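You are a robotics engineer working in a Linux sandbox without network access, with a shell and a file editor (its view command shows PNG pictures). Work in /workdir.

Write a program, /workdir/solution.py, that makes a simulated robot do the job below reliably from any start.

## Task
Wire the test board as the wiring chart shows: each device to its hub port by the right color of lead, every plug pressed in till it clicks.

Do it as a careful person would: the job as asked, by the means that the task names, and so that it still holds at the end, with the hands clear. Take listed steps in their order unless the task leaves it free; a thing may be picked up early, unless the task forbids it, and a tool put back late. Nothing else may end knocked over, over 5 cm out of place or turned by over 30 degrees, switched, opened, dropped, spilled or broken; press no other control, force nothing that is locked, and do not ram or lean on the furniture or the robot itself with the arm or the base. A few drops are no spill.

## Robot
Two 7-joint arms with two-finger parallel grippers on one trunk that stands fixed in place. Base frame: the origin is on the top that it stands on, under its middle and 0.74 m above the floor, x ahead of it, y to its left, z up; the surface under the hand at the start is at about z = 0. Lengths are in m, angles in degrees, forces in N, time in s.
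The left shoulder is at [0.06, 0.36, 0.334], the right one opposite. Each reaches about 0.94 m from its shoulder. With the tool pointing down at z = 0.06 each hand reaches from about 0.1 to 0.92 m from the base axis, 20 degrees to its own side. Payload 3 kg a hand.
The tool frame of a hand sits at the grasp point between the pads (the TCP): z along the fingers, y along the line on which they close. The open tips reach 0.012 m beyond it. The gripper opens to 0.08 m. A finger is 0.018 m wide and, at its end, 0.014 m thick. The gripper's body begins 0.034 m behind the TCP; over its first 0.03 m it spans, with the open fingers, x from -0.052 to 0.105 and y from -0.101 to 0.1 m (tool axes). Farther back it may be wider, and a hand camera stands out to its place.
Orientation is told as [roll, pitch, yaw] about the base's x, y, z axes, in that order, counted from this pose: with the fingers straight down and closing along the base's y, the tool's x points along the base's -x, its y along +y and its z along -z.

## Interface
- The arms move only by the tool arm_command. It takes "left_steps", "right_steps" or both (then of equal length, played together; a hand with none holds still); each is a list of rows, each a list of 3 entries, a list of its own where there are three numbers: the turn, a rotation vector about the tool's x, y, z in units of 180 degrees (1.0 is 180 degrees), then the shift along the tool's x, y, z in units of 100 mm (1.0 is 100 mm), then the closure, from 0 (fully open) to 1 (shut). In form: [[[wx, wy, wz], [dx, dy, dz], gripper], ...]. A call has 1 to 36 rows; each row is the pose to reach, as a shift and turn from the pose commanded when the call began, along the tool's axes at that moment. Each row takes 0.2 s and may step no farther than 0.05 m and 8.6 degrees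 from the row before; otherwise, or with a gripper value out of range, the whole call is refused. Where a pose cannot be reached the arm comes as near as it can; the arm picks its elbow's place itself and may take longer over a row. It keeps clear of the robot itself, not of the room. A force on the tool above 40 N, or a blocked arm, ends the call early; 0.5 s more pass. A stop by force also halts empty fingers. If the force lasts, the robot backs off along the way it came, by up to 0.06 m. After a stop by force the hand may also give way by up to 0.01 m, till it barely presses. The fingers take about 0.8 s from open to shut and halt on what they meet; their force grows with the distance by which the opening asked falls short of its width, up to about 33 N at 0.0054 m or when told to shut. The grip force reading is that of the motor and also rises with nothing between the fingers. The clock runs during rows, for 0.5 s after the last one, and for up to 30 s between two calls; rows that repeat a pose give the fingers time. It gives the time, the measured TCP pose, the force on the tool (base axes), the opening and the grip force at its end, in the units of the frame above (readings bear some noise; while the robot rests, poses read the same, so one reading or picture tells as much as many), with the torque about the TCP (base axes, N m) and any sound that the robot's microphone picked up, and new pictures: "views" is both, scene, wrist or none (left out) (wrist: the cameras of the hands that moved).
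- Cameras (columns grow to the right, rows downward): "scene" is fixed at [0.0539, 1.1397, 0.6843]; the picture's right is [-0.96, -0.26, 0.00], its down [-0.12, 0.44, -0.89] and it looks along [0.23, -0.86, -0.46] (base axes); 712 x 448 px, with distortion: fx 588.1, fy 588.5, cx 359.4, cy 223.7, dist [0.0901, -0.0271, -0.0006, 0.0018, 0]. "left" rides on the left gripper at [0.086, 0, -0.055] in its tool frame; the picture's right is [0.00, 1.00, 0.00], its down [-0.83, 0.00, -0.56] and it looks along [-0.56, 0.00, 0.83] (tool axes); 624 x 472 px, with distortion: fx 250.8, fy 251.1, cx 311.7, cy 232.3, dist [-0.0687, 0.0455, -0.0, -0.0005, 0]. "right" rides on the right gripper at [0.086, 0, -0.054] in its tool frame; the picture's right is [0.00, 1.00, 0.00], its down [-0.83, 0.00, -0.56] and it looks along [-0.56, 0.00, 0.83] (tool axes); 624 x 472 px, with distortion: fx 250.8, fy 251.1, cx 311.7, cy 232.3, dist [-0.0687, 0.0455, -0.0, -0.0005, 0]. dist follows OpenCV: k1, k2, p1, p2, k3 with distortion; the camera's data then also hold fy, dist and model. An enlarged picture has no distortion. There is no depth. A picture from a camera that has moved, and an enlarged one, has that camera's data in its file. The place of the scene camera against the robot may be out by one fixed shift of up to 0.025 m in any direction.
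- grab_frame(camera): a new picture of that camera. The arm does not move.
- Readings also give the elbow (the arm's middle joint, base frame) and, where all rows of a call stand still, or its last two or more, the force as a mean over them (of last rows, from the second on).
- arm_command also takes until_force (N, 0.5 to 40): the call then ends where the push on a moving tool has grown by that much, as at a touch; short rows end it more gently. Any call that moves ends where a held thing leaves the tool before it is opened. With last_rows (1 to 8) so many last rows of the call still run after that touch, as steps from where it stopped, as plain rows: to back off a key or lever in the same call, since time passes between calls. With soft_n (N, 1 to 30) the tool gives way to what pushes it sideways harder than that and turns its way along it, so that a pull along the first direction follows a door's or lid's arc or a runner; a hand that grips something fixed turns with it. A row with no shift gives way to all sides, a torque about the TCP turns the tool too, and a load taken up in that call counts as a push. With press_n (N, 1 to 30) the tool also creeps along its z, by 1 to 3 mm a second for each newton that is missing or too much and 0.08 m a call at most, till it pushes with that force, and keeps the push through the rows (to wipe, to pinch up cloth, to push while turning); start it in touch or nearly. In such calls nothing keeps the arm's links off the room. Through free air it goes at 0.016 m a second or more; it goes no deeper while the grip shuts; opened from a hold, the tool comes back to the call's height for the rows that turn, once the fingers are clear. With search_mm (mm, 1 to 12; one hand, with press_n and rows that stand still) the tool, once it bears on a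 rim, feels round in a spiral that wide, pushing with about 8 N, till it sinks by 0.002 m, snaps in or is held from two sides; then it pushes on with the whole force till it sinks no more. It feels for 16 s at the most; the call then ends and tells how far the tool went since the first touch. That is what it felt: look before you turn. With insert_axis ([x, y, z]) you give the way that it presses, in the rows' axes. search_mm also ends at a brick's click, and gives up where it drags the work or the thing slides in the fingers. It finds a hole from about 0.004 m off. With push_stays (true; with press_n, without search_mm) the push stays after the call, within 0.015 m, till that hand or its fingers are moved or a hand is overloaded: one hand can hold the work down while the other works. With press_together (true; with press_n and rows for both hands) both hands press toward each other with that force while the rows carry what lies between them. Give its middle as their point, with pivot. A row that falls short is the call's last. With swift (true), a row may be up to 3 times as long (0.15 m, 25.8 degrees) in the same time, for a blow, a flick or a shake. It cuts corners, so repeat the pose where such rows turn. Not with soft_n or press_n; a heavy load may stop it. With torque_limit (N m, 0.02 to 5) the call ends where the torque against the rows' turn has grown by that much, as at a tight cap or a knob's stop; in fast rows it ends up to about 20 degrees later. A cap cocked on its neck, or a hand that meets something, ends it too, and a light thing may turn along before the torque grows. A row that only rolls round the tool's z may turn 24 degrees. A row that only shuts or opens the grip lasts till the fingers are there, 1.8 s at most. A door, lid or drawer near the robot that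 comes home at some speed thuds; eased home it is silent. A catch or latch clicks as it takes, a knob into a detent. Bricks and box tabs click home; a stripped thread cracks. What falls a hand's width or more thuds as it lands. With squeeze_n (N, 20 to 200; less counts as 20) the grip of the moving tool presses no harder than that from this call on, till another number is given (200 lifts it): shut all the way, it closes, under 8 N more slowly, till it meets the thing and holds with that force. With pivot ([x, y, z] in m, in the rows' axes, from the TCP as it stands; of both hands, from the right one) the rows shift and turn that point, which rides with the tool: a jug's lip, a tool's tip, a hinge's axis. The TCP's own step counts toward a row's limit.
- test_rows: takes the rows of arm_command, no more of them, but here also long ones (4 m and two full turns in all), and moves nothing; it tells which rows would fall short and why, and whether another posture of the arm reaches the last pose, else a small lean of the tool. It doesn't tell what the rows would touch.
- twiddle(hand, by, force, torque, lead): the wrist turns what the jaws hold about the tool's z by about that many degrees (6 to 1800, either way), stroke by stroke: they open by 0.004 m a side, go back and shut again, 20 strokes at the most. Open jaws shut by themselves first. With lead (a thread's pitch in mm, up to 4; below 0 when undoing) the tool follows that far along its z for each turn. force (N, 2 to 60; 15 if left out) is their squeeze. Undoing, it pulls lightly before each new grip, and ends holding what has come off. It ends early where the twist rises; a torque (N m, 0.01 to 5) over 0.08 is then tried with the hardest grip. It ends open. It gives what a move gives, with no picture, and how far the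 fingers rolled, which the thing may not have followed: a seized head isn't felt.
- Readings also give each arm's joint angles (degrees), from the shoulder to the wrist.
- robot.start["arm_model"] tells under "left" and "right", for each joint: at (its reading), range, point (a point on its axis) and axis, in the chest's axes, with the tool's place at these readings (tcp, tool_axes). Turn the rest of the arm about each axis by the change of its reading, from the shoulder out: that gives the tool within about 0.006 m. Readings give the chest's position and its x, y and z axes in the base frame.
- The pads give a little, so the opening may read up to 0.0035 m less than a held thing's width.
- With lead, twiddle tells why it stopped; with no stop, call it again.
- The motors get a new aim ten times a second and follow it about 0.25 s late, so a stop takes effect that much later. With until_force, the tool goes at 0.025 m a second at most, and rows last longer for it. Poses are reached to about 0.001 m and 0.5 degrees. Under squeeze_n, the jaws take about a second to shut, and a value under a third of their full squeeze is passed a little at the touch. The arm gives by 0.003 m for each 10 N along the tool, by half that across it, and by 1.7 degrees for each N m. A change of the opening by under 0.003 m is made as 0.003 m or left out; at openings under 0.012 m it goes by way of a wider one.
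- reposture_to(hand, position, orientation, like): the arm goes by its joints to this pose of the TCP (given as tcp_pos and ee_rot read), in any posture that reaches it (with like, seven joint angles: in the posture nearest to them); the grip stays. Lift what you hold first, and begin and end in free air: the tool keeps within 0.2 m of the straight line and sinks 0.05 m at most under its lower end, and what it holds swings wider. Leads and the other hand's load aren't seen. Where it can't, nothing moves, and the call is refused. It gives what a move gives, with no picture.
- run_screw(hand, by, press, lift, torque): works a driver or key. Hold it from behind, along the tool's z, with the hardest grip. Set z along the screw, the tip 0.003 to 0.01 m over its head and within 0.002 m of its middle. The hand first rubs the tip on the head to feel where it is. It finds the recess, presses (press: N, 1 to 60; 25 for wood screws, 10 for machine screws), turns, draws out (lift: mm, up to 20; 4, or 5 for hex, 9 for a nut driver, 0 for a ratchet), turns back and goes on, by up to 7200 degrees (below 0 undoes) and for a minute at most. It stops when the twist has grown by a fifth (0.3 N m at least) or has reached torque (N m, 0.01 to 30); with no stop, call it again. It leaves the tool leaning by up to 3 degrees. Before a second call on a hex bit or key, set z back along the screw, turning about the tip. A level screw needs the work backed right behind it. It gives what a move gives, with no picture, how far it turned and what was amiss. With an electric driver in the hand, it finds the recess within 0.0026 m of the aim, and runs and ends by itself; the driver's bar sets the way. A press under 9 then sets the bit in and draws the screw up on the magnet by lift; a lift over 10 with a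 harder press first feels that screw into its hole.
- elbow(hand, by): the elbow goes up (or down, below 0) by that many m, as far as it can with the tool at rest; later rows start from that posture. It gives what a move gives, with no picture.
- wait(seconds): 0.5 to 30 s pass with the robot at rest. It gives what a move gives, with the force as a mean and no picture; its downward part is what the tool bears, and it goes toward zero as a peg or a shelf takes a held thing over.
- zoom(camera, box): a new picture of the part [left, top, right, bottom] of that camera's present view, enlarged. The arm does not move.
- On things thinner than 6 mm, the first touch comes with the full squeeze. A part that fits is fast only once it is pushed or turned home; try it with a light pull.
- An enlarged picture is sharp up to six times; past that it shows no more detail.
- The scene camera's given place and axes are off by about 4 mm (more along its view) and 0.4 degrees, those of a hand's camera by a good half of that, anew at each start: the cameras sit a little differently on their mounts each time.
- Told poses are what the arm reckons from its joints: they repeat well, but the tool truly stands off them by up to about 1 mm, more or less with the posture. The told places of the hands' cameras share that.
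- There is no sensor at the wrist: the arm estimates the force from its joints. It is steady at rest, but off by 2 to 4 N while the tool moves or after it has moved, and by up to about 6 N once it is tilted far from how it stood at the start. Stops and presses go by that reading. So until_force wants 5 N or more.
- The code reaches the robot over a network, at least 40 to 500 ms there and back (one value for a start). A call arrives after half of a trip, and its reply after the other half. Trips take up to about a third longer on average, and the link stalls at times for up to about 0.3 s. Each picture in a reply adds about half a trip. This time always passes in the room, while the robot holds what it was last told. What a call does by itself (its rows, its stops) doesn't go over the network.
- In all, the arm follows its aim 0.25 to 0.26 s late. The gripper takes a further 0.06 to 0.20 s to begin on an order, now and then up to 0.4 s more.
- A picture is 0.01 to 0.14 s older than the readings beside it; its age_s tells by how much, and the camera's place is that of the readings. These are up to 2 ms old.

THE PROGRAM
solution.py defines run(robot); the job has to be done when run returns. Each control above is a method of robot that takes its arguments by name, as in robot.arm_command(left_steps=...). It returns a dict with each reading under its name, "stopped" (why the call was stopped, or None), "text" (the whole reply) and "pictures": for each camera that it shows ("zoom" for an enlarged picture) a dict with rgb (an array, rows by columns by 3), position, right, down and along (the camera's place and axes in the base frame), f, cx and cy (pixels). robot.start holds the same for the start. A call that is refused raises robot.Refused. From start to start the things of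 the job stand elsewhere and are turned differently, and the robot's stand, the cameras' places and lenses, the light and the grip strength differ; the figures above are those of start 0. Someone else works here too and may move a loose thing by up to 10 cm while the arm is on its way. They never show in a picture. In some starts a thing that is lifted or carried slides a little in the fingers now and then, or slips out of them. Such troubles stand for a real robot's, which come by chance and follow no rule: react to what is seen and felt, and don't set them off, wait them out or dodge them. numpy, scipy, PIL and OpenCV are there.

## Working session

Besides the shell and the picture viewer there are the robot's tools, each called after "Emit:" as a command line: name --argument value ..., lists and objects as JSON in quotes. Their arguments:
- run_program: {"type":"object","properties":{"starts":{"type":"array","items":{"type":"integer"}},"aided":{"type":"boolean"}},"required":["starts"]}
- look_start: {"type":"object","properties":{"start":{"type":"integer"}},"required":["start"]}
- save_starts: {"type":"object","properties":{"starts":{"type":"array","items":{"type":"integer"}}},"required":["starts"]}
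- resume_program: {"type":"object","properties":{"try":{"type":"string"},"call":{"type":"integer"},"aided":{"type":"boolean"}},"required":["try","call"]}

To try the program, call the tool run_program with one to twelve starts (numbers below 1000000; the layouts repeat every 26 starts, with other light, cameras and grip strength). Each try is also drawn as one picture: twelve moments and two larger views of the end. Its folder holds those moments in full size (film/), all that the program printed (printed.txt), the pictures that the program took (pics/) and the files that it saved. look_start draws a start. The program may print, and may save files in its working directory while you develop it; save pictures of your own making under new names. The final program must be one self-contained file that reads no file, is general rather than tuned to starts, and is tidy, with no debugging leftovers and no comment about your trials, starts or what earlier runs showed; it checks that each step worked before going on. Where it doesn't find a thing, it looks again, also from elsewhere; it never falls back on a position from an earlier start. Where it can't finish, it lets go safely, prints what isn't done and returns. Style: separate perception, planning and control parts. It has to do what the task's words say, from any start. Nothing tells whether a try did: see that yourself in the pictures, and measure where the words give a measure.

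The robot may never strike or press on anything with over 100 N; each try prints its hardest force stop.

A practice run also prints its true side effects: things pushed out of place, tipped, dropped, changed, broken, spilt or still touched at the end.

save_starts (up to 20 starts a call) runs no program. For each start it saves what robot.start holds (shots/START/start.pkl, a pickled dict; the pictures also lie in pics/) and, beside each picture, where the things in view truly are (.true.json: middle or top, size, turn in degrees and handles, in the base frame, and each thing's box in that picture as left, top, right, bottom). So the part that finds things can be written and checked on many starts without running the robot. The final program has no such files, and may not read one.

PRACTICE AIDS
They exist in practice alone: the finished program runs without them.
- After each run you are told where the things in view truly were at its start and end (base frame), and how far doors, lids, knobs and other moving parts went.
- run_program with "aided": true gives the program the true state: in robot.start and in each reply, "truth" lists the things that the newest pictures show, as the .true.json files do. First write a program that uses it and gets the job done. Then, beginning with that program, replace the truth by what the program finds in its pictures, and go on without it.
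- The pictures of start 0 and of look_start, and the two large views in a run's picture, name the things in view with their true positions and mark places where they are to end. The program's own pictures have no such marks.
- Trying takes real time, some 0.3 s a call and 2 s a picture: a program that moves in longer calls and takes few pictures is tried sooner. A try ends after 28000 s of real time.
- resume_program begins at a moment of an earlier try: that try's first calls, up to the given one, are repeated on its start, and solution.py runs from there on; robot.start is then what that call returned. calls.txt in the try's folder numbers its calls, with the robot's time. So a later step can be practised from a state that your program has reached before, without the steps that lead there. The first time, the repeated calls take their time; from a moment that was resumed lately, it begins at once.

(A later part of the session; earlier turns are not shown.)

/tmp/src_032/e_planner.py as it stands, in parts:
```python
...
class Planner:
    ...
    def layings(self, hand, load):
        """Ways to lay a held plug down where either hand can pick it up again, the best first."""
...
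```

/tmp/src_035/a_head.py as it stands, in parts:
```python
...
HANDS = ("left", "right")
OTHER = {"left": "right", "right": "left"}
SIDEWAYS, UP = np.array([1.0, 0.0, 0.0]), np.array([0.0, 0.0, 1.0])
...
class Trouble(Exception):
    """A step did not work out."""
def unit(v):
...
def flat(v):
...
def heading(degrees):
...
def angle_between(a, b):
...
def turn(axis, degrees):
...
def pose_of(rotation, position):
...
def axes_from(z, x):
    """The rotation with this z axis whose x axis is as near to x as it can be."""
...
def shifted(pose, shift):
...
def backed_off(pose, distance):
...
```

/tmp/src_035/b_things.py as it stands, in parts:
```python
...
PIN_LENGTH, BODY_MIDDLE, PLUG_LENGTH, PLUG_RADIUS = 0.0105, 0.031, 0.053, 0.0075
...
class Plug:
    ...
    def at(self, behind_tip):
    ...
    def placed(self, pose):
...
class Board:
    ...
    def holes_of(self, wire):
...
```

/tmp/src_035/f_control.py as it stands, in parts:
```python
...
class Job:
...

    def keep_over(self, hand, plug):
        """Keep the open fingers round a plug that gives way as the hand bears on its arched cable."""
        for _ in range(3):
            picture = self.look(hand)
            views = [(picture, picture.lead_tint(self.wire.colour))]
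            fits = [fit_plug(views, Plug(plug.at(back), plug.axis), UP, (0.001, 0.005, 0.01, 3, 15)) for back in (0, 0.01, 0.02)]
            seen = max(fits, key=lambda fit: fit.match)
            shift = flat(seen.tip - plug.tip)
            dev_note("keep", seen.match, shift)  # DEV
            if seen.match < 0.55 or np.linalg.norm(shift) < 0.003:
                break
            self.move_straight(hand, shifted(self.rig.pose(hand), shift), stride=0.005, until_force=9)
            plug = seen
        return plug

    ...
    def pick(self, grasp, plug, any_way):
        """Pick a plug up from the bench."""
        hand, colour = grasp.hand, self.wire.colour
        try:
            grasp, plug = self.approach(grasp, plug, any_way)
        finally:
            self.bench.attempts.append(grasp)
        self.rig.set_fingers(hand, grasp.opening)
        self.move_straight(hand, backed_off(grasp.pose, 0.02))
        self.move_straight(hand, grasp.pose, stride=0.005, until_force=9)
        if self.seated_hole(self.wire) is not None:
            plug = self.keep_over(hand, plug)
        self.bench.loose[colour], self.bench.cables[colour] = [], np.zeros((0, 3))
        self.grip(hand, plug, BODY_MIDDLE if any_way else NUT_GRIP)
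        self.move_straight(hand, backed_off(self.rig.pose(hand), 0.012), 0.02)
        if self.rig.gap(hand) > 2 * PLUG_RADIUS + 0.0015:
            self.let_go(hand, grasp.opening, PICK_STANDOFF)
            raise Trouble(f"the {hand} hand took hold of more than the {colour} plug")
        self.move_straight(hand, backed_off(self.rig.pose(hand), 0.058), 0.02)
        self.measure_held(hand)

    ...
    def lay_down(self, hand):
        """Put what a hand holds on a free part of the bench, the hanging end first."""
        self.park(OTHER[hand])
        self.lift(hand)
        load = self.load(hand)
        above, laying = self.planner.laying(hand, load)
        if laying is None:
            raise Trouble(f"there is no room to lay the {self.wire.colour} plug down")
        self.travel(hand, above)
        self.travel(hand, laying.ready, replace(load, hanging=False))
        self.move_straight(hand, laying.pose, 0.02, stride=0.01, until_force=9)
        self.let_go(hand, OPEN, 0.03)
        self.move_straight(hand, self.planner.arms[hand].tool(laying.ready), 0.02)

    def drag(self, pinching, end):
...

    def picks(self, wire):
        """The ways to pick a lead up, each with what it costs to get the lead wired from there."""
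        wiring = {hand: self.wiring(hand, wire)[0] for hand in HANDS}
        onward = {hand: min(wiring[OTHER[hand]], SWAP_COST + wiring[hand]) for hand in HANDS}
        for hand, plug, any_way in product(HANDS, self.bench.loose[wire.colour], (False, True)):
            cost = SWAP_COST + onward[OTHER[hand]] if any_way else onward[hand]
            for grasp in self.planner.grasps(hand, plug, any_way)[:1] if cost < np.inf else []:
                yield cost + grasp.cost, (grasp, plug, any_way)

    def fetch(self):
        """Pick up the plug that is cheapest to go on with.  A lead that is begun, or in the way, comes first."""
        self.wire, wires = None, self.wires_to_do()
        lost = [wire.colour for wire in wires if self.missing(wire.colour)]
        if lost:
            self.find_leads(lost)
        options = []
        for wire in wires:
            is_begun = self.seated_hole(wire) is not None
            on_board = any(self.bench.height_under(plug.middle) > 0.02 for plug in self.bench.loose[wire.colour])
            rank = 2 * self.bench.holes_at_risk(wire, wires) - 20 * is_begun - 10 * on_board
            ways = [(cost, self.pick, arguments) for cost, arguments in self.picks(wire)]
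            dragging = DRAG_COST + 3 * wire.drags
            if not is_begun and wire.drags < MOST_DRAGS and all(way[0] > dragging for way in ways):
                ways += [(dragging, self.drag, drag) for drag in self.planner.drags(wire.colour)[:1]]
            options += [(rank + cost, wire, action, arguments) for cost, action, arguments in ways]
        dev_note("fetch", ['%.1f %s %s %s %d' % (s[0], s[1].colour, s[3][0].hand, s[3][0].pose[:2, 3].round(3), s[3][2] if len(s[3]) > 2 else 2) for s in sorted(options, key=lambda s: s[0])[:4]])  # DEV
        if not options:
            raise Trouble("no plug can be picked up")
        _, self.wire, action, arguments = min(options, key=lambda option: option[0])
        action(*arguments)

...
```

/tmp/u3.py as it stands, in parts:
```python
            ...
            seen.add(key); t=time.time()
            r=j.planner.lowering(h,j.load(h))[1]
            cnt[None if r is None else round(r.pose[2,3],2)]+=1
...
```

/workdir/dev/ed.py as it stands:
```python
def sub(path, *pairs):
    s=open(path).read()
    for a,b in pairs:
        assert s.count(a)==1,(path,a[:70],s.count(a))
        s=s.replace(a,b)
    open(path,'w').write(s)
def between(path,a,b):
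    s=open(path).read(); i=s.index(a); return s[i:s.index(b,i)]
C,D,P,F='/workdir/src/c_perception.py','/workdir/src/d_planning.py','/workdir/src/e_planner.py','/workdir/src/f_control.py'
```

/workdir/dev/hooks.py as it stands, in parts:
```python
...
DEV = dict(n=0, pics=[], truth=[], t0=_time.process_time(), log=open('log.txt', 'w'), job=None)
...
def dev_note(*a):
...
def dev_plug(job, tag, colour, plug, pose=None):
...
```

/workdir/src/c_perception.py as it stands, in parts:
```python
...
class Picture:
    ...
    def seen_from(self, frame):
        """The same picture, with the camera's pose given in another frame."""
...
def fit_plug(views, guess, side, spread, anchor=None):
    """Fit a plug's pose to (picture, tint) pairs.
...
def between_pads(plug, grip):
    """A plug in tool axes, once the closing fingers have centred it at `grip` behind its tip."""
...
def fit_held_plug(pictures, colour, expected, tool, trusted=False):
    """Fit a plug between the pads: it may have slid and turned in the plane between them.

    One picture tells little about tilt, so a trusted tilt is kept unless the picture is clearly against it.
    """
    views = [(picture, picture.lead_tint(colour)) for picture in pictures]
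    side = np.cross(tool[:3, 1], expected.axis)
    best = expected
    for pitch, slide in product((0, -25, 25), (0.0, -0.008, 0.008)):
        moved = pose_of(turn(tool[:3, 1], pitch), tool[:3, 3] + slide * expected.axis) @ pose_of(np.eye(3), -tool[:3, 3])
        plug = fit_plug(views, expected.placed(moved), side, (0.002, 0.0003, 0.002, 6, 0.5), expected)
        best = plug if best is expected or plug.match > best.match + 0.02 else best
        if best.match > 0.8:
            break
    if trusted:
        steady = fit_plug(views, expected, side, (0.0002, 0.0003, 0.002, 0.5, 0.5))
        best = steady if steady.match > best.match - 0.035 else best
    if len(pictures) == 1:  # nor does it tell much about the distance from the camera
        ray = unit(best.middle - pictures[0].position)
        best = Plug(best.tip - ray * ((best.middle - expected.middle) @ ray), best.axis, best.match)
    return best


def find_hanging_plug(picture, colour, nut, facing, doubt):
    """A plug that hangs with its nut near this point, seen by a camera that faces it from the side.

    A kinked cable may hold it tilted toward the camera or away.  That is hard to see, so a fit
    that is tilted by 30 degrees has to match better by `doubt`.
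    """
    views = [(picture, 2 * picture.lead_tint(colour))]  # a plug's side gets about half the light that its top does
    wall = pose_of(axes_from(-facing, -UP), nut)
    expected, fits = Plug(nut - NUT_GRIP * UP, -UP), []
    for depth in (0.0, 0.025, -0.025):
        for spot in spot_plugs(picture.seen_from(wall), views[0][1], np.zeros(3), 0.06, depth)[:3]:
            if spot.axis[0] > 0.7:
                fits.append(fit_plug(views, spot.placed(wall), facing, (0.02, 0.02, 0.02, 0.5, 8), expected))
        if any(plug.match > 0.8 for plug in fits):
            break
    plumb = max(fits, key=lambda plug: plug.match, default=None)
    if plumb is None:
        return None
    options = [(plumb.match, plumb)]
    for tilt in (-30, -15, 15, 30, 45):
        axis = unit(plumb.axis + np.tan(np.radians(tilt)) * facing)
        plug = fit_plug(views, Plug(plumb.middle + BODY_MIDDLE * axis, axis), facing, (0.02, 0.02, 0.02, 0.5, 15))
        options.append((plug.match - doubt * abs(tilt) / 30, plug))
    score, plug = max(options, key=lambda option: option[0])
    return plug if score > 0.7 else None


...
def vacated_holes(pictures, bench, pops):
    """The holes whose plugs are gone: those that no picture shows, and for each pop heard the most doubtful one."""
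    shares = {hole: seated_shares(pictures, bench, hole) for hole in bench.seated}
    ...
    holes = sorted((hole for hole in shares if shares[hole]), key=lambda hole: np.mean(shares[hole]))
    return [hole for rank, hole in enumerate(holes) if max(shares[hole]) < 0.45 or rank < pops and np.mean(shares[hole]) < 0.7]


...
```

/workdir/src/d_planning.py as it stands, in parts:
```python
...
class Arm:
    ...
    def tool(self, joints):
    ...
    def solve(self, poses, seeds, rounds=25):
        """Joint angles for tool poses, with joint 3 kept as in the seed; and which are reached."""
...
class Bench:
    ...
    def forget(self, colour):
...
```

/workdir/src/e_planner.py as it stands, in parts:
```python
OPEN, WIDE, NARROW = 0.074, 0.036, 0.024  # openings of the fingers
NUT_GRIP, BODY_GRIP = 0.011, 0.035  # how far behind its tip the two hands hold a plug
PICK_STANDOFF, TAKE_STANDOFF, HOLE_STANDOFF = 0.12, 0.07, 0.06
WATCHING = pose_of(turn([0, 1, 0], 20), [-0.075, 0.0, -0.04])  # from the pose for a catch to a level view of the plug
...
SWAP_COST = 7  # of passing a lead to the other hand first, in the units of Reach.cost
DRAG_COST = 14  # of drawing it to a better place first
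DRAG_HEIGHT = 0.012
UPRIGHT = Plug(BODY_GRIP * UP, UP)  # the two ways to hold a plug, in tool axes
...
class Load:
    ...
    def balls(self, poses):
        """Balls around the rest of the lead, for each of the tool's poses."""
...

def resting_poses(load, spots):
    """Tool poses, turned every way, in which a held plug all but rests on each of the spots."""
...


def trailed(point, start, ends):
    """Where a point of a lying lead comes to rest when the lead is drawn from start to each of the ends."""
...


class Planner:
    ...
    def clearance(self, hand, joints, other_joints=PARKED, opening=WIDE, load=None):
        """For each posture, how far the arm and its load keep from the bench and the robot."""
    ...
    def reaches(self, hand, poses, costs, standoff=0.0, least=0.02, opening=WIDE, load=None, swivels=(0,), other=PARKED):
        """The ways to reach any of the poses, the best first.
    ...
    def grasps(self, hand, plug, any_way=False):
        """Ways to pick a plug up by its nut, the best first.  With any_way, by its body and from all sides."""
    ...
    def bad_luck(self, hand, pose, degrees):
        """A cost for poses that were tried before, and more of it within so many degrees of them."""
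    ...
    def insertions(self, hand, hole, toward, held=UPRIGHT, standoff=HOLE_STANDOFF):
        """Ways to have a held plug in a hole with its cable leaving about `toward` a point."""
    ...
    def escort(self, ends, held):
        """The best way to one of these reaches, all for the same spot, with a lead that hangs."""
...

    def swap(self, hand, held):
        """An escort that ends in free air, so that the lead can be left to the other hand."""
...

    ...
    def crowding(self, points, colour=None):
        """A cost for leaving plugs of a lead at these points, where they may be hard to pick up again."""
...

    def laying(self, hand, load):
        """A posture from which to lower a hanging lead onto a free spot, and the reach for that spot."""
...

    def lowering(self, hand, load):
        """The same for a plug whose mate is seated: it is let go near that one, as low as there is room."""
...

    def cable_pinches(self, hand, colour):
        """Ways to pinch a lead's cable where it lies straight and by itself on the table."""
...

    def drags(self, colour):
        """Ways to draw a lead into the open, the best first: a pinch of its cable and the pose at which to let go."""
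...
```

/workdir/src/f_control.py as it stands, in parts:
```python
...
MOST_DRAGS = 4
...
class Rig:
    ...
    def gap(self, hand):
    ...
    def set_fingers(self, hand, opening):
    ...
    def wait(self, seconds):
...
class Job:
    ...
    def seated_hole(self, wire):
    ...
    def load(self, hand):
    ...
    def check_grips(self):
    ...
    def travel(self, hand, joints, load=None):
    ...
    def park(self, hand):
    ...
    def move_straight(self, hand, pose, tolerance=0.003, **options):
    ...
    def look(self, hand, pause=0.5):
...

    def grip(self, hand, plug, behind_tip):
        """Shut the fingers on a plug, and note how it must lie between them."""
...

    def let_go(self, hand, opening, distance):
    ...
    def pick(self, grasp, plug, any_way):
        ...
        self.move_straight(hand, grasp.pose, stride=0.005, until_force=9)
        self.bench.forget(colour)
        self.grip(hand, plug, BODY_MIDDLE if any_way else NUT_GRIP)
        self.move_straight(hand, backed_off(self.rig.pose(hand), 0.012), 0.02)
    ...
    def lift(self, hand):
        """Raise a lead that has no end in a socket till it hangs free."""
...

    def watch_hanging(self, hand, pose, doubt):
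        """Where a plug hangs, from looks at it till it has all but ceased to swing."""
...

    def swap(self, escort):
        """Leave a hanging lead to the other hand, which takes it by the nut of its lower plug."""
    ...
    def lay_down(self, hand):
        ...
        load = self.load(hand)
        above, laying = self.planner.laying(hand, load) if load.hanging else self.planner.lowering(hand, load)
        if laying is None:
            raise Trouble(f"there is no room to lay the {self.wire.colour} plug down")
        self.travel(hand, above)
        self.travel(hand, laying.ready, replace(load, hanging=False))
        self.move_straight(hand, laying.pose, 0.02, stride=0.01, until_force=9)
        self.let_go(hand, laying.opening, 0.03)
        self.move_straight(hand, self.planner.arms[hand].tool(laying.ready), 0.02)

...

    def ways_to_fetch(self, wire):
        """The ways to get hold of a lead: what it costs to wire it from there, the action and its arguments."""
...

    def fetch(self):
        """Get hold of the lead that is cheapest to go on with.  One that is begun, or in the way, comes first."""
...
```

```bash
cd /workdir; cat > /tmp/e3.py <<'E'
exec(open('/workdir/dev/ed.py').read())
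old=open('/tmp/src_035/f_control.py').read()
keep=old[old.index('    def keep_over('):old.index('    def grip(')]
sub(C, ('''    """The holes whose plugs are gone: those that no picture shows, and for each pop heard the most doubtful one."""''',
        '''    """The holes whose plugs are gone.  For each pop that was heard, one of them is judged more strictly."""'''),
 ('''if max(shares[hole]) < 0.45 or rank < pops and np.mean(shares[hole]) < 0.7]''', '''if np.mean(shares[hole]) < (0.6 if rank < pops else 0.35)]'''),
 ('''        if best.match > 0.8:
            break
    if trusted:''', '''        if best.match > 0.8:
            break
    if best.match < 0.45 and len(pictures) > 1:  # the hand's own camera may see it end-on
        other = fit_held_plug(pictures[1:], colour, expected, tool)
        return other if other.match > 0.65 else best
    if trusted:'''),
 ('''np.zeros(3), 0.06, depth)[:3]:
            if spot.axis[0] > 0.7:
                fits.append(fit_plug(views, spot.placed(wall), facing, (0.02, 0.02, 0.02, 0.5, 8), expected))''',
  '''np.zeros(3), 0.075, depth)[:3]:
            if spot.axis[0] > 0.3:
                fits.append(fit_plug(views, spot.placed(wall), facing, (0.02, 0.02, 0.02, 0.5, 15)))'''),
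 ('''    expected, fits = Plug(nut - NUT_GRIP * UP, -UP), []
''', '''    fits = []
'''))
sub(P, (between(P, '    def laying(self', '    def cable_pinches('), '''    def layings(self, hand, load, spots, extra_cost):
        """Ways to put a held plug down on any of the spots, the best first.

        `extra_cost` is a function of where the tool would be and of the direction in which the cable leaves it.
        """
        pitch = np.degrees(np.arctan2(load.plug.axis[2], abs(load.plug.axis[0])))
        tilt = turn([0, 1, 0], np.clip(-load.tail_side * pitch, -15, 15))
        height = max(0.018, 0.009 + np.max(load.plug.at(np.array([0, PLUG_LENGTH])) @ tilt[2]))
        poses = np.array([pose_of(axes_from(-UP, heading(yaw)) @ tilt, spot + height * UP)
                          for spot in spots for yaw in range(0, 360, 30)])
        spots, tails = poses[:, :3, 3], load.tail_side * unit(flat(poses[:, :3, 0]))
        camera = balls(spots - 0.09 * tails + 0.05 * UP, 0.02)[:, None]  # of a hand that picks the plug up again
        costs = self.crowding(spots) + 4 * np.maximum(1 - self.bench.clearance(camera) / 0.03, 0) + extra_cost(spots, tails)
        best = np.argsort(costs)[:250]
        return self.reaches(hand, poses[best], [costs[i] + self.bad_luck(hand, poses[i], 40) for i in best], 0.1, 0.004, OPEN)

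    def laying(self, hand, load):
        """A posture from which to lower a held lead onto a free spot, and the reach for that spot."""
        def room_for_rest(spots, tails):
            rest = [spots + behind * tails + aside * np.cross(UP, tails)
                    for behind, aside in ((0.1, -0.08), (0.1, 0.0), (0.1, 0.08), (0.19, 0.0))]
            return 2 * np.abs(spots[:, 1]) + sum(self.crowding(points) for points in rest) / 3

        def facing_mate(spots, tails):
            return 100 * spots[:, 2] + (angle_between(tails, flat(load.anchor - spots)) / 35) ** 2

        if not load.hanging:
            spots = [flat(load.anchor) + distance * heading(yaw) + rise * UP
                     for distance, yaw, rise in product((0.13, 0.17, 0.2), range(0, 360, 20), (0.0, 0.05))]
            return next(((reach.ready, reach) for reach in self.layings(hand, load, spots, facing_mate)), (None, None))
        spots = list(product((0.13, 0.16, 0.3, 0.36, 0.42, 0.48), np.arange(-0.48, 0.49, 0.04), (0.0,)))
        for reach in self.layings(hand, load, spots, room_for_rest):
            tail = load.tail_side * unit(flat(reach.pose[:3, 0]))
            above, reached = self.arms[hand].solve(shifted(reach.pose, 0.15 * tail + 0.39 * UP)[None], [reach.ready])
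            if reached[0] and self.clearance(hand, above, load=load)[0] > 0.015:
                return above[0], reach
        return None, None

'''),
 (between(P, 'def resting_poses(', 'def trailed('), ''),
 ('''DRAG_HEIGHT = 0.012''', '''UNPLUG_COST = 7  # of drawing its seated plug out again
DRAG_HEIGHT = 0.012'''),
 ('''    def swap(self, hand, held):''', '''    def twirls(self, escort):
        """The postures in which an escort's hanging lead is turned about the vertical, by the angle of that turn."""
        hand, start, spot = escort.end.hand, escort.path[0], escort.catching.pose[:3, 3]
        arm, yaws = self.arms[hand], np.arange(-100, 101, 10)
        poses = np.array([pose_of(turn(UP, yaw), spot) @ shifted(arm.tool(start), -spot) for yaw in yaws])
        postures, reached = arm.solve(poses, np.tile(start, (len(yaws), 1)))
        usable = reached & (self.clearance(hand, postures, escort.catching.ready) > 0.015)
        return dict(zip(yaws[usable], postures[usable]))

    def swap(self, hand, held):'''),
 ('''def trailed(point''', '''def sideways_twirl(sightings, yaws, catching_pose):
    """Which of the yaws makes a hanging plug lean sideways to the catching hand, from how it hung at other yaws."""
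    side, facing = catching_pose[:3, 1], catching_pose[:3, 2]
    slopes = [plug.axis @ side / -plug.axis[2] for plug in sightings.values()]
    lean = np.linalg.lstsq([side @ turn(UP, yaw) for yaw in sightings], slopes, rcond=0.1)[0]
    dev_note("lean", lean, slopes)  # DEV
    return min(yaws, key=lambda yaw: abs(facing @ turn(UP, yaw) @ lean + 0.05) + abs(yaw) / 1000)


def trailed(point'''))
sub(F, ('    def grip(self, hand', keep + '    def grip(self, hand'),
 ('''        self.bench.forget(colour)
        self.grip(hand, plug, BODY_MIDDLE''', '''        if self.seated_hole(self.wire) is not None:
            plug = self.keep_over(hand, plug)
        self.bench.forget(colour)
        self.grip(hand, plug, BODY_MIDDLE'''),
 ('self.planner.laying(hand, load) if load.hanging else self.planner.lowering(hand, load)', 'self.planner.laying(hand, load)'),
 ('''        self.travel(hand, above)
        self.travel(hand, laying.ready, replace(load, hanging=False))
''', '''        self.bench.attempts.append(laying)
        self.travel(hand, above)
        self.travel(hand, laying.ready, replace(load, hanging=False))
'''),
 ('''        self.let_go(hand, laying.opening, 0.03)
''', '''        self.let_go(hand, OPEN, 0.03)
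        self.bench.attempts.pop()
'''),
 (between(F, '    def watch_hanging(', '    def swap(self'), '''    def watch_hanging(self, hand, pose, calming, doubt=0.025):
        """Where a plug hangs, from looks at it till it has all but ceased to swing; None if it is not seen."""
        plugs = []
        self.rig.wait(calming)
        for count, pause in enumerate((0.5, 0.9, 0.6, 1.2, 0.75, 1.05, 0.5, 0.9, 0.6, 1.2)):
            plug = find_hanging_plug(self.look(hand, pause), self.wire.colour, pose[:3, 3], pose[:3, 2], doubt)
            self.check_grips()
            if plug is not None:
                dev_plug(self, "hanging", self.wire.colour, plug, pose)  # DEV
                plugs = plugs[-2:] + [plug]
            if count == 3 and not plugs:
                return None
            if len(plugs) == 3 and np.ptp([seen.middle @ pose[:3, :3] for seen in plugs], axis=0) @ [0, 0.4, 1] < 0.011:
                break
        return Plug(np.mean([seen.tip for seen in plugs], axis=0), unit(sum(seen.axis for seen in plugs)))

    def present(self, escort):
        """Let a lead hang before the catching hand, and tell where its lower plug is.

        A kink in the cable may hold that plug tilted.  The lead is then turned till it leans sideways,
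        so that the closing fingers set it straight.
        """
        hand, holder, pose = escort.catching.hand, escort.end.hand, escort.catching.pose
        twirls, sightings = {**self.planner.twirls(escort), 0: escort.path[0]}, {}
        for yaw in (yaw for yaw in (0, 50, -50, 100, -100) if yaw in twirls and len(sightings) < 2):
            self.travel(holder, twirls[yaw])
            plug = self.watch_hanging(hand, pose, 12)
            if plug is not None and yaw == 0 and angle_between(plug.axis, -UP) < 12:
                return plug
            if plug is not None:
                sightings[yaw] = plug
        if not sightings:
            return None
        yaw = sideways_twirl(sightings, twirls, pose)
        dev_note("twirl", yaw, min(twirls), max(twirls))  # DEV
        self.travel(holder, twirls[yaw])
        return self.watch_hanging(hand, pose, 12)

    def catch(self, escort):
        """Hold the lead out, and take its hanging plug by the nut with the other hand."""
        hand, holder, pose = escort.catching.hand, escort.end.hand, escort.catching.pose
        self.rig.set_fingers(hand, OPEN)
        self.park(hand)
        self.lift(holder)
        self.travel(holder, escort.path[0])
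        self.travel(hand, escort.catching.ready)
        self.escort = escort
        for attempt in range(3):
            plug = self.watch_hanging(hand, pose, 8, 0.004) if attempt else self.present(escort)
            if plug is None:
                raise Trouble(f"the hanging {self.wire.colour} plug is not to be seen")
            pose = pose_of(pose[:3, :3], plug.at(NUT_GRIP) + 0.001 * pose[:3, 2])
            self.move_straight(hand, pose, stride=0.015)
            self.rig.set_fingers(hand, 0.0)
            if abs(self.rig.gap(hand) - 2 * PLUG_RADIUS) < 0.002:
                self.held[hand] = between_pads(plug.seen_from(backed_off(pose, 0.003)), NUT_GRIP)
                return
            self.rig.set_fingers(hand, OPEN)
            self.move_straight(hand, pose @ WATCHING)
        raise Trouble(f"the {hand} hand cannot catch the hanging {self.wire.colour} plug")

'''),
 (between(F, '    def ways_to_fetch(', '    def fetch(self):'), '''    def picks(self, wire):
        """The ways to pick a loose plug up: what it costs to get the lead wired from there, and the arguments."""
        wiring = {hand: self.wiring(hand, wire)[0] for hand in HANDS}
        onward = {hand: min(wiring[OTHER[hand]], SWAP_COST + wiring[hand]) for hand in HANDS}
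        for hand, plug, any_way in product(HANDS, self.bench.loose[wire.colour], (False, True)):
            cost = SWAP_COST + onward[OTHER[hand]] if any_way else onward[hand]
            if (hole := self.seated_hole(wire)) is not None:  # a cable that has to turn back may snag on a finger
                cost += 10 * (angle_between(plug.axis, flat(self.bench.board.holes[hole] - plug.middle)) < 70)
            for grasp in self.planner.grasps(hand, plug, any_way)[:1] if cost < np.inf else []:
                yield cost + grasp.cost, (grasp, plug, any_way)

    def unpluggings(self, wire, hole):
        """The same for taking a lead up by its seated plug."""
        toward = next((plug.middle for plug in self.bench.loose[wire.colour]), None)
        for hand in HANDS:
            cost = UNPLUG_COST + self.planner.wiring(hand, self.bench.board.holes_of(wire))[0]
            for grasp in self.planner.insertions(hand, hole, toward, standoff=PICK_STANDOFF)[:1] if cost < np.inf else []:
                yield cost + grasp.cost, (grasp, hole)

    def ways_to_fetch(self, wire):
        """The ways to get hold of a lead, or to make that easier: cost, action and arguments."""
        ways = [(cost, self.pick, arguments) for cost, arguments in self.picks(wire)]
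        hole, dragging = self.seated_hole(wire), DRAG_COST + 3 * wire.drags
        if hole is not None:
            ways += [(cost, self.unplug, arguments) for cost, arguments in self.unpluggings(wire, hole)]
        elif wire.drags < MOST_DRAGS and all(way[0] > dragging for way in ways):
            ways += [(dragging, self.drag, arguments) for arguments in self.planner.drags(wire.colour)[:1]]
        return ways

'''))
E
python3 /tmp/e3.py; python3 /tmp/u3.py 2>&1 | tail -3; sed -i 's/r=j.planner.lowering(h/r=j.planner.laying(h/; /# side views/,$d' /tmp/u3.py; python3 /tmp/u3.py | sed 's/np.float64//g' | tail -3
```

```text
    r=j.planner.lowering(h,j.load(h))[1]
      ^^^^^^^^^^^^^^^^^^
AttributeError: 'Planner' object has no attribute 'lowering'
/035_start3 {(0.02): 39, (0.05): 2, (0.04): 22, (0.07): 8} 0.2
/035_start8 {(0.02): 48, (0.05): 2, (0.04): 25, (0.07): 9} 0.2
/035_start9 {(0.02): 55, (0.05): 4, (0.04): 28, (0.07): 9} 0.2
```

```bash
cd /workdir && ls && wc -l src/*.py && ls dev runs | head -120
```

```text
dev
pics
runs
shots
solution.py
src
start0
view
   103 src/a_head.py
   109 src/b_things.py
   525 src/c_perception.py
   207 src/d_planning.py
   509 src/e_planner.py
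   780 src/f_control.py
  2233 total
dev:
base.py
build.py
e1.py
e2.py
e3.py
e4.py
e5.py
e6.py
ed.py
geo.py
hooks.py
kin0.py
lay.py
main_full.py
main_survey.py
main_x.py
mont.py
summ.py

runs:
003_start0
004_start1
005_start1
006_start1
007_start1
008_start1
009_start0
009_start1
009_start10
009_start11
009_start2
009_start3
009_start4
009_start5
009_start6
009_start7
009_start8
009_start9
010_start3
011_start3
012_start0
012_start1
012_start10
012_start11
012_start2
012_start3
012_start4
012_start5
012_start6
012_start7
012_start8
012_start9
013_start8
014_start8
015_start8
016_start8
017_start8
018_start8
019_start8
020_start8
021_start8
022_start8
023_start8
024_start8
025_start8
026_start1
026_start6
026_start8
026_start9
027_start8
028_start0
028_start1
028_start10
028_start11
028_start2
028_start3
028_start4
028_start5
028_start6
028_start7
028_start8
028_start9
029_start5
030_start11
031_start0
031_start11
031_start7
032_start12
032_start13
032_start14
032_start15
032_start16
032_start17
032_start18
032_start19
032_start20
032_start21
032_start23
032_start24
033_start1
033_start12
033_start18
033_start23
033_start24
033_start5
034_start100
034_start101
034_start102
034_start103
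034_start104
034_start105
034_start106
034_start107
034_start108
034_start109
034_start110
034_start111
035_start10
035_start11
```

```bash
cd /workdir && cat src/a_head.py src/b_things.py
```

```text
"""Wire the test board as its wiring chart shows.

The plugs lie flat and the sockets face up.  So one hand picks a plug up by its nut, and the
other takes it over from behind and stands it upright.  The first hand then catches the lead's
other plug, which hangs below, and minds it while the upright one is pressed in till it clicks.
That second plug is handed over and pressed in the same way.

Lengths are in m, angles in degrees, all in the base frame unless said otherwise.
"""
from contextlib import suppress
from copy import copy
from dataclasses import dataclass, replace
from itertools import product

import cv2
import numpy as np
from scipy.optimize import least_squares, linear_sum_assignment
from scipy.spatial.transform import Rotation

HANDS = ("left", "right")
OTHER = {"left": "right", "right": "left"}
SIDEWAYS, UP = np.array([1.0, 0.0, 0.0]), np.array([0.0, 0.0, 1.0])
TOOL_DOWN = np.diag([-1.0, 1.0, -1.0])


class Trouble(Exception):
    """A step did not work out."""


def unit(v):
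    v = np.asarray(v, float)
    return v / np.maximum(np.linalg.norm(v, axis=-1, keepdims=True), 1e-12)


def flat(v):
    return np.asarray(v, float) * [1, 1, 0]


def heading(degrees):
    return np.array([np.cos(np.radians(degrees)), np.sin(np.radians(degrees)), 0.0])


def angle_between(a, b):
    return np.degrees(np.arccos(np.clip(np.sum(unit(a) * unit(b), axis=-1), -1, 1)))


def turn(axis, degrees):
    return Rotation.from_rotvec(unit(axis) * np.radians(degrees)).as_matrix()


def roll_pitch_yaw(rotation):
    """Turns about x, y and z that make up a rotation; sound also at a pitch of 90 degrees."""
    yaw = np.degrees(np.arctan2(rotation[1, 0], rotation[0, 0]))
    rest = turn(UP, -yaw) @ rotation
    roll, pitch = np.degrees([np.arctan2(-rest[1, 2], rest[1, 1]), np.arctan2(-rest[2, 0], rest[0, 0])])
    return [float(roll), float(pitch), float(yaw)]


def pose_of(rotation, position):
    pose = np.eye(4)
    pose[:3, :3], pose[:3, 3] = rotation, position
    return pose


def axes_from(z, x):
    """The rotation with this z axis whose x axis is as near to x as it can be."""
    z = unit(z)
    x = unit(np.asarray(x, float) - np.dot(x, z) * z)
    return np.column_stack([x, np.cross(z, x), z])


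def place(pose, points):
    return np.asarray(points, float) @ pose[:3, :3].T + pose[:3, 3]


def unplace(pose, points):
    return (np.asarray(points, float) - pose[:3, 3]) @ pose[:3, :3]


def shifted(pose, shift):
    return pose_of(pose[:3, :3], pose[:3, 3] + shift)


def backed_off(pose, distance):
    return shifted(pose, -distance * pose[:3, 2])


def pose_step(a, b):
    """Rotation vector (rad) and shift that lead from pose a to pose b, in a's axes."""
    return Rotation.from_matrix(a[:3, :3].T @ b[:3, :3]).as_rotvec(), unplace(a, b[:3, 3])


def box_grid(low, high, spacing):
    """Points that fill a box, its faces included."""
    ticks = [np.linspace(a, b, int(np.ceil((b - a) / spacing - 1e-6)) + 1) for a, b in zip(low, high)]
    return np.stack(np.meshgrid(*ticks, indexing="ij"), -1).reshape(-1, 3)


def balls(centres, radius):
    centres = np.reshape(centres, (-1, 3))
    return np.column_stack([centres, np.broadcast_to(radius, len(centres))])


# ======================================================================================
# The things of the job
# ======================================================================================

LEAD_HUES = {"red": 2, "yellow": 49, "green": 136, "blue": 221, "purple": 268}
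HUB_HUE, SENSOR_HUE = 30, 180
CABLE_RADIUS = 0.002
CABLE_LENGTH = 0.29

# A plug from its tip backward: (from, to, radius there, radius here, coloured).
PLUG_PARTS = (
    (0.0020, 0.0105, 0.0043, 0.0043, False),
    (0.0105, 0.0200, 0.0070, 0.0070, False),
    (0.0200, 0.0395, 0.0070, 0.0070, True),
    (0.0395, 0.0430, 0.0070, 0.0043, True),
    (0.0430, 0.0530, 0.0043, 0.0027, True),
    (0.0530, 0.0620, CABLE_RADIUS, CABLE_RADIUS, True),
)
PIN_LENGTH, BODY_MIDDLE, PLUG_LENGTH, PLUG_RADIUS = 0.0105, 0.031, 0.053, 0.0075


@dataclass
class Plug:
    tip: np.ndarray
    axis: np.ndarray  # from the cable toward the tip
    match: float = 0.0  # how well the pictures agree with this pose, 0 to 1

    def at(self, behind_tip):
        return self.tip - np.multiply.outer(behind_tip, self.axis)

    @property
    def middle(self):
        return self.at(BODY_MIDDLE)

    def placed(self, pose):
        return Plug(place(pose, self.tip), pose[:3, :3] @ self.axis, self.match)

    def seen_from(self, pose):
        return self.placed(np.linalg.inv(pose))

    def outline(self):
        corners = box_grid([-0.008, -0.008, -PLUG_LENGTH], [0.008, 0.008, 0.0], 1)
        return place(pose_of(axes_from(self.axis, np.roll(self.axis, 1) * [1, -1, 1] + 0.1), self.tip), corners)

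    def balls(self):
        return balls(self.at(np.array([0.005, 0.016, 0.026, 0.036, 0.048])), [0.005, 0.008, 0.008, 0.008, 0.005])


class Board:
    """Its frame lies on the hub's face amid the ports: x toward the devices, y toward port 1."""

    FACE_HEIGHT = 0.034
    HUB_SIZE = (0.046, 0.206)
    PORTS = np.array([[0.0, 0.032 * (2.5 - i), 0.0] for i in range(6)])
    SOCKETS = np.array([[0.072, 0.08 * (2 - i), 0.0] for i in range(5)])
    RING_RADII = (0.0095, 0.0065)
    PLATE = ((-0.041, -0.206, -0.034), (0.15, 0.206, -0.028))
    HUB = ((-0.032, -0.103, -0.028), (0.015, 0.103, 0.0))
    DEVICES = tuple(((0.041, y - 0.028, -0.028), (0.142, y + 0.028, 0.0)) for y in SOCKETS[:, 1])
    BLOCKS = (PLATE, HUB) + DEVICES
    KNOBS = tuple(((0.118 - r, y - r, 0.0), (0.118 + r, y + r, h)) for y, r, h in
                  zip(SOCKETS[:, 1], (0.019, 0.018, 0.011, 0.014, 0.018), (0.022, 0.038, 0.022, 0.030, 0.014)))

    def __init__(self, origin, yaw):
        self.yaw = yaw
        self.pose = pose_of(turn(UP, yaw), origin)
        self.holes = place(self.pose, np.vstack([self.PORTS, self.SOCKETS]))
        self.middle = place(self.pose, [0.04, 0.0, 0.0])

    def device_hole(self, device):
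        return len(self.PORTS) + device

    def holes_of(self, wire):
        return [wire.port, self.device_hole(wire.device)]

    def outlines(self, boxes):
        return [place(self.pose, list(product(*zip(low, high)))) for low, high in boxes]


class Chart:
    """Its frame lies on the table under its middle: x away from the reader, y to the left."""

    HALF_WIDTH, HALF_DEPTH, HEIGHT, LEAN = 0.21, 0.098, 0.265, 0.58
    BAR = ((-0.1425, 0.084), (0.1425, 0.122))
    PORT_DOTS = tuple((0.046 * (2.5 - i), 0.1127) for i in range(6))
    DEVICE_DOTS = tuple((0.0757 * (2 - i), 0.1973) for i in range(5))

    def __init__(self, x, y, yaw):
        self.pose = pose_of(turn(UP, yaw), [x, y, 0.0])

    def on_face(self, points):
        y, z = np.reshape(points, (-1, 2)).T
        return place(self.pose, np.column_stack([self.LEAN * z - 0.0985, y, z]))

    def outline(self):
        foot = place(self.pose, [[self.HALF_DEPTH, side * self.HALF_WIDTH, 0.0] for side in (-1, 1)])
        face = self.on_face(list(product((-self.HALF_WIDTH, self.HALF_WIDTH), (0.0, self.HEIGHT))))
        return np.vstack([face, foot])


@dataclass
class Wire:
    colour: str
    device: int
    port: int
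    effort: int = 0  # grows with each step spent on it, and faster with failed ones
    drags: int = 0  # how often its lead was drawn to a better place
```

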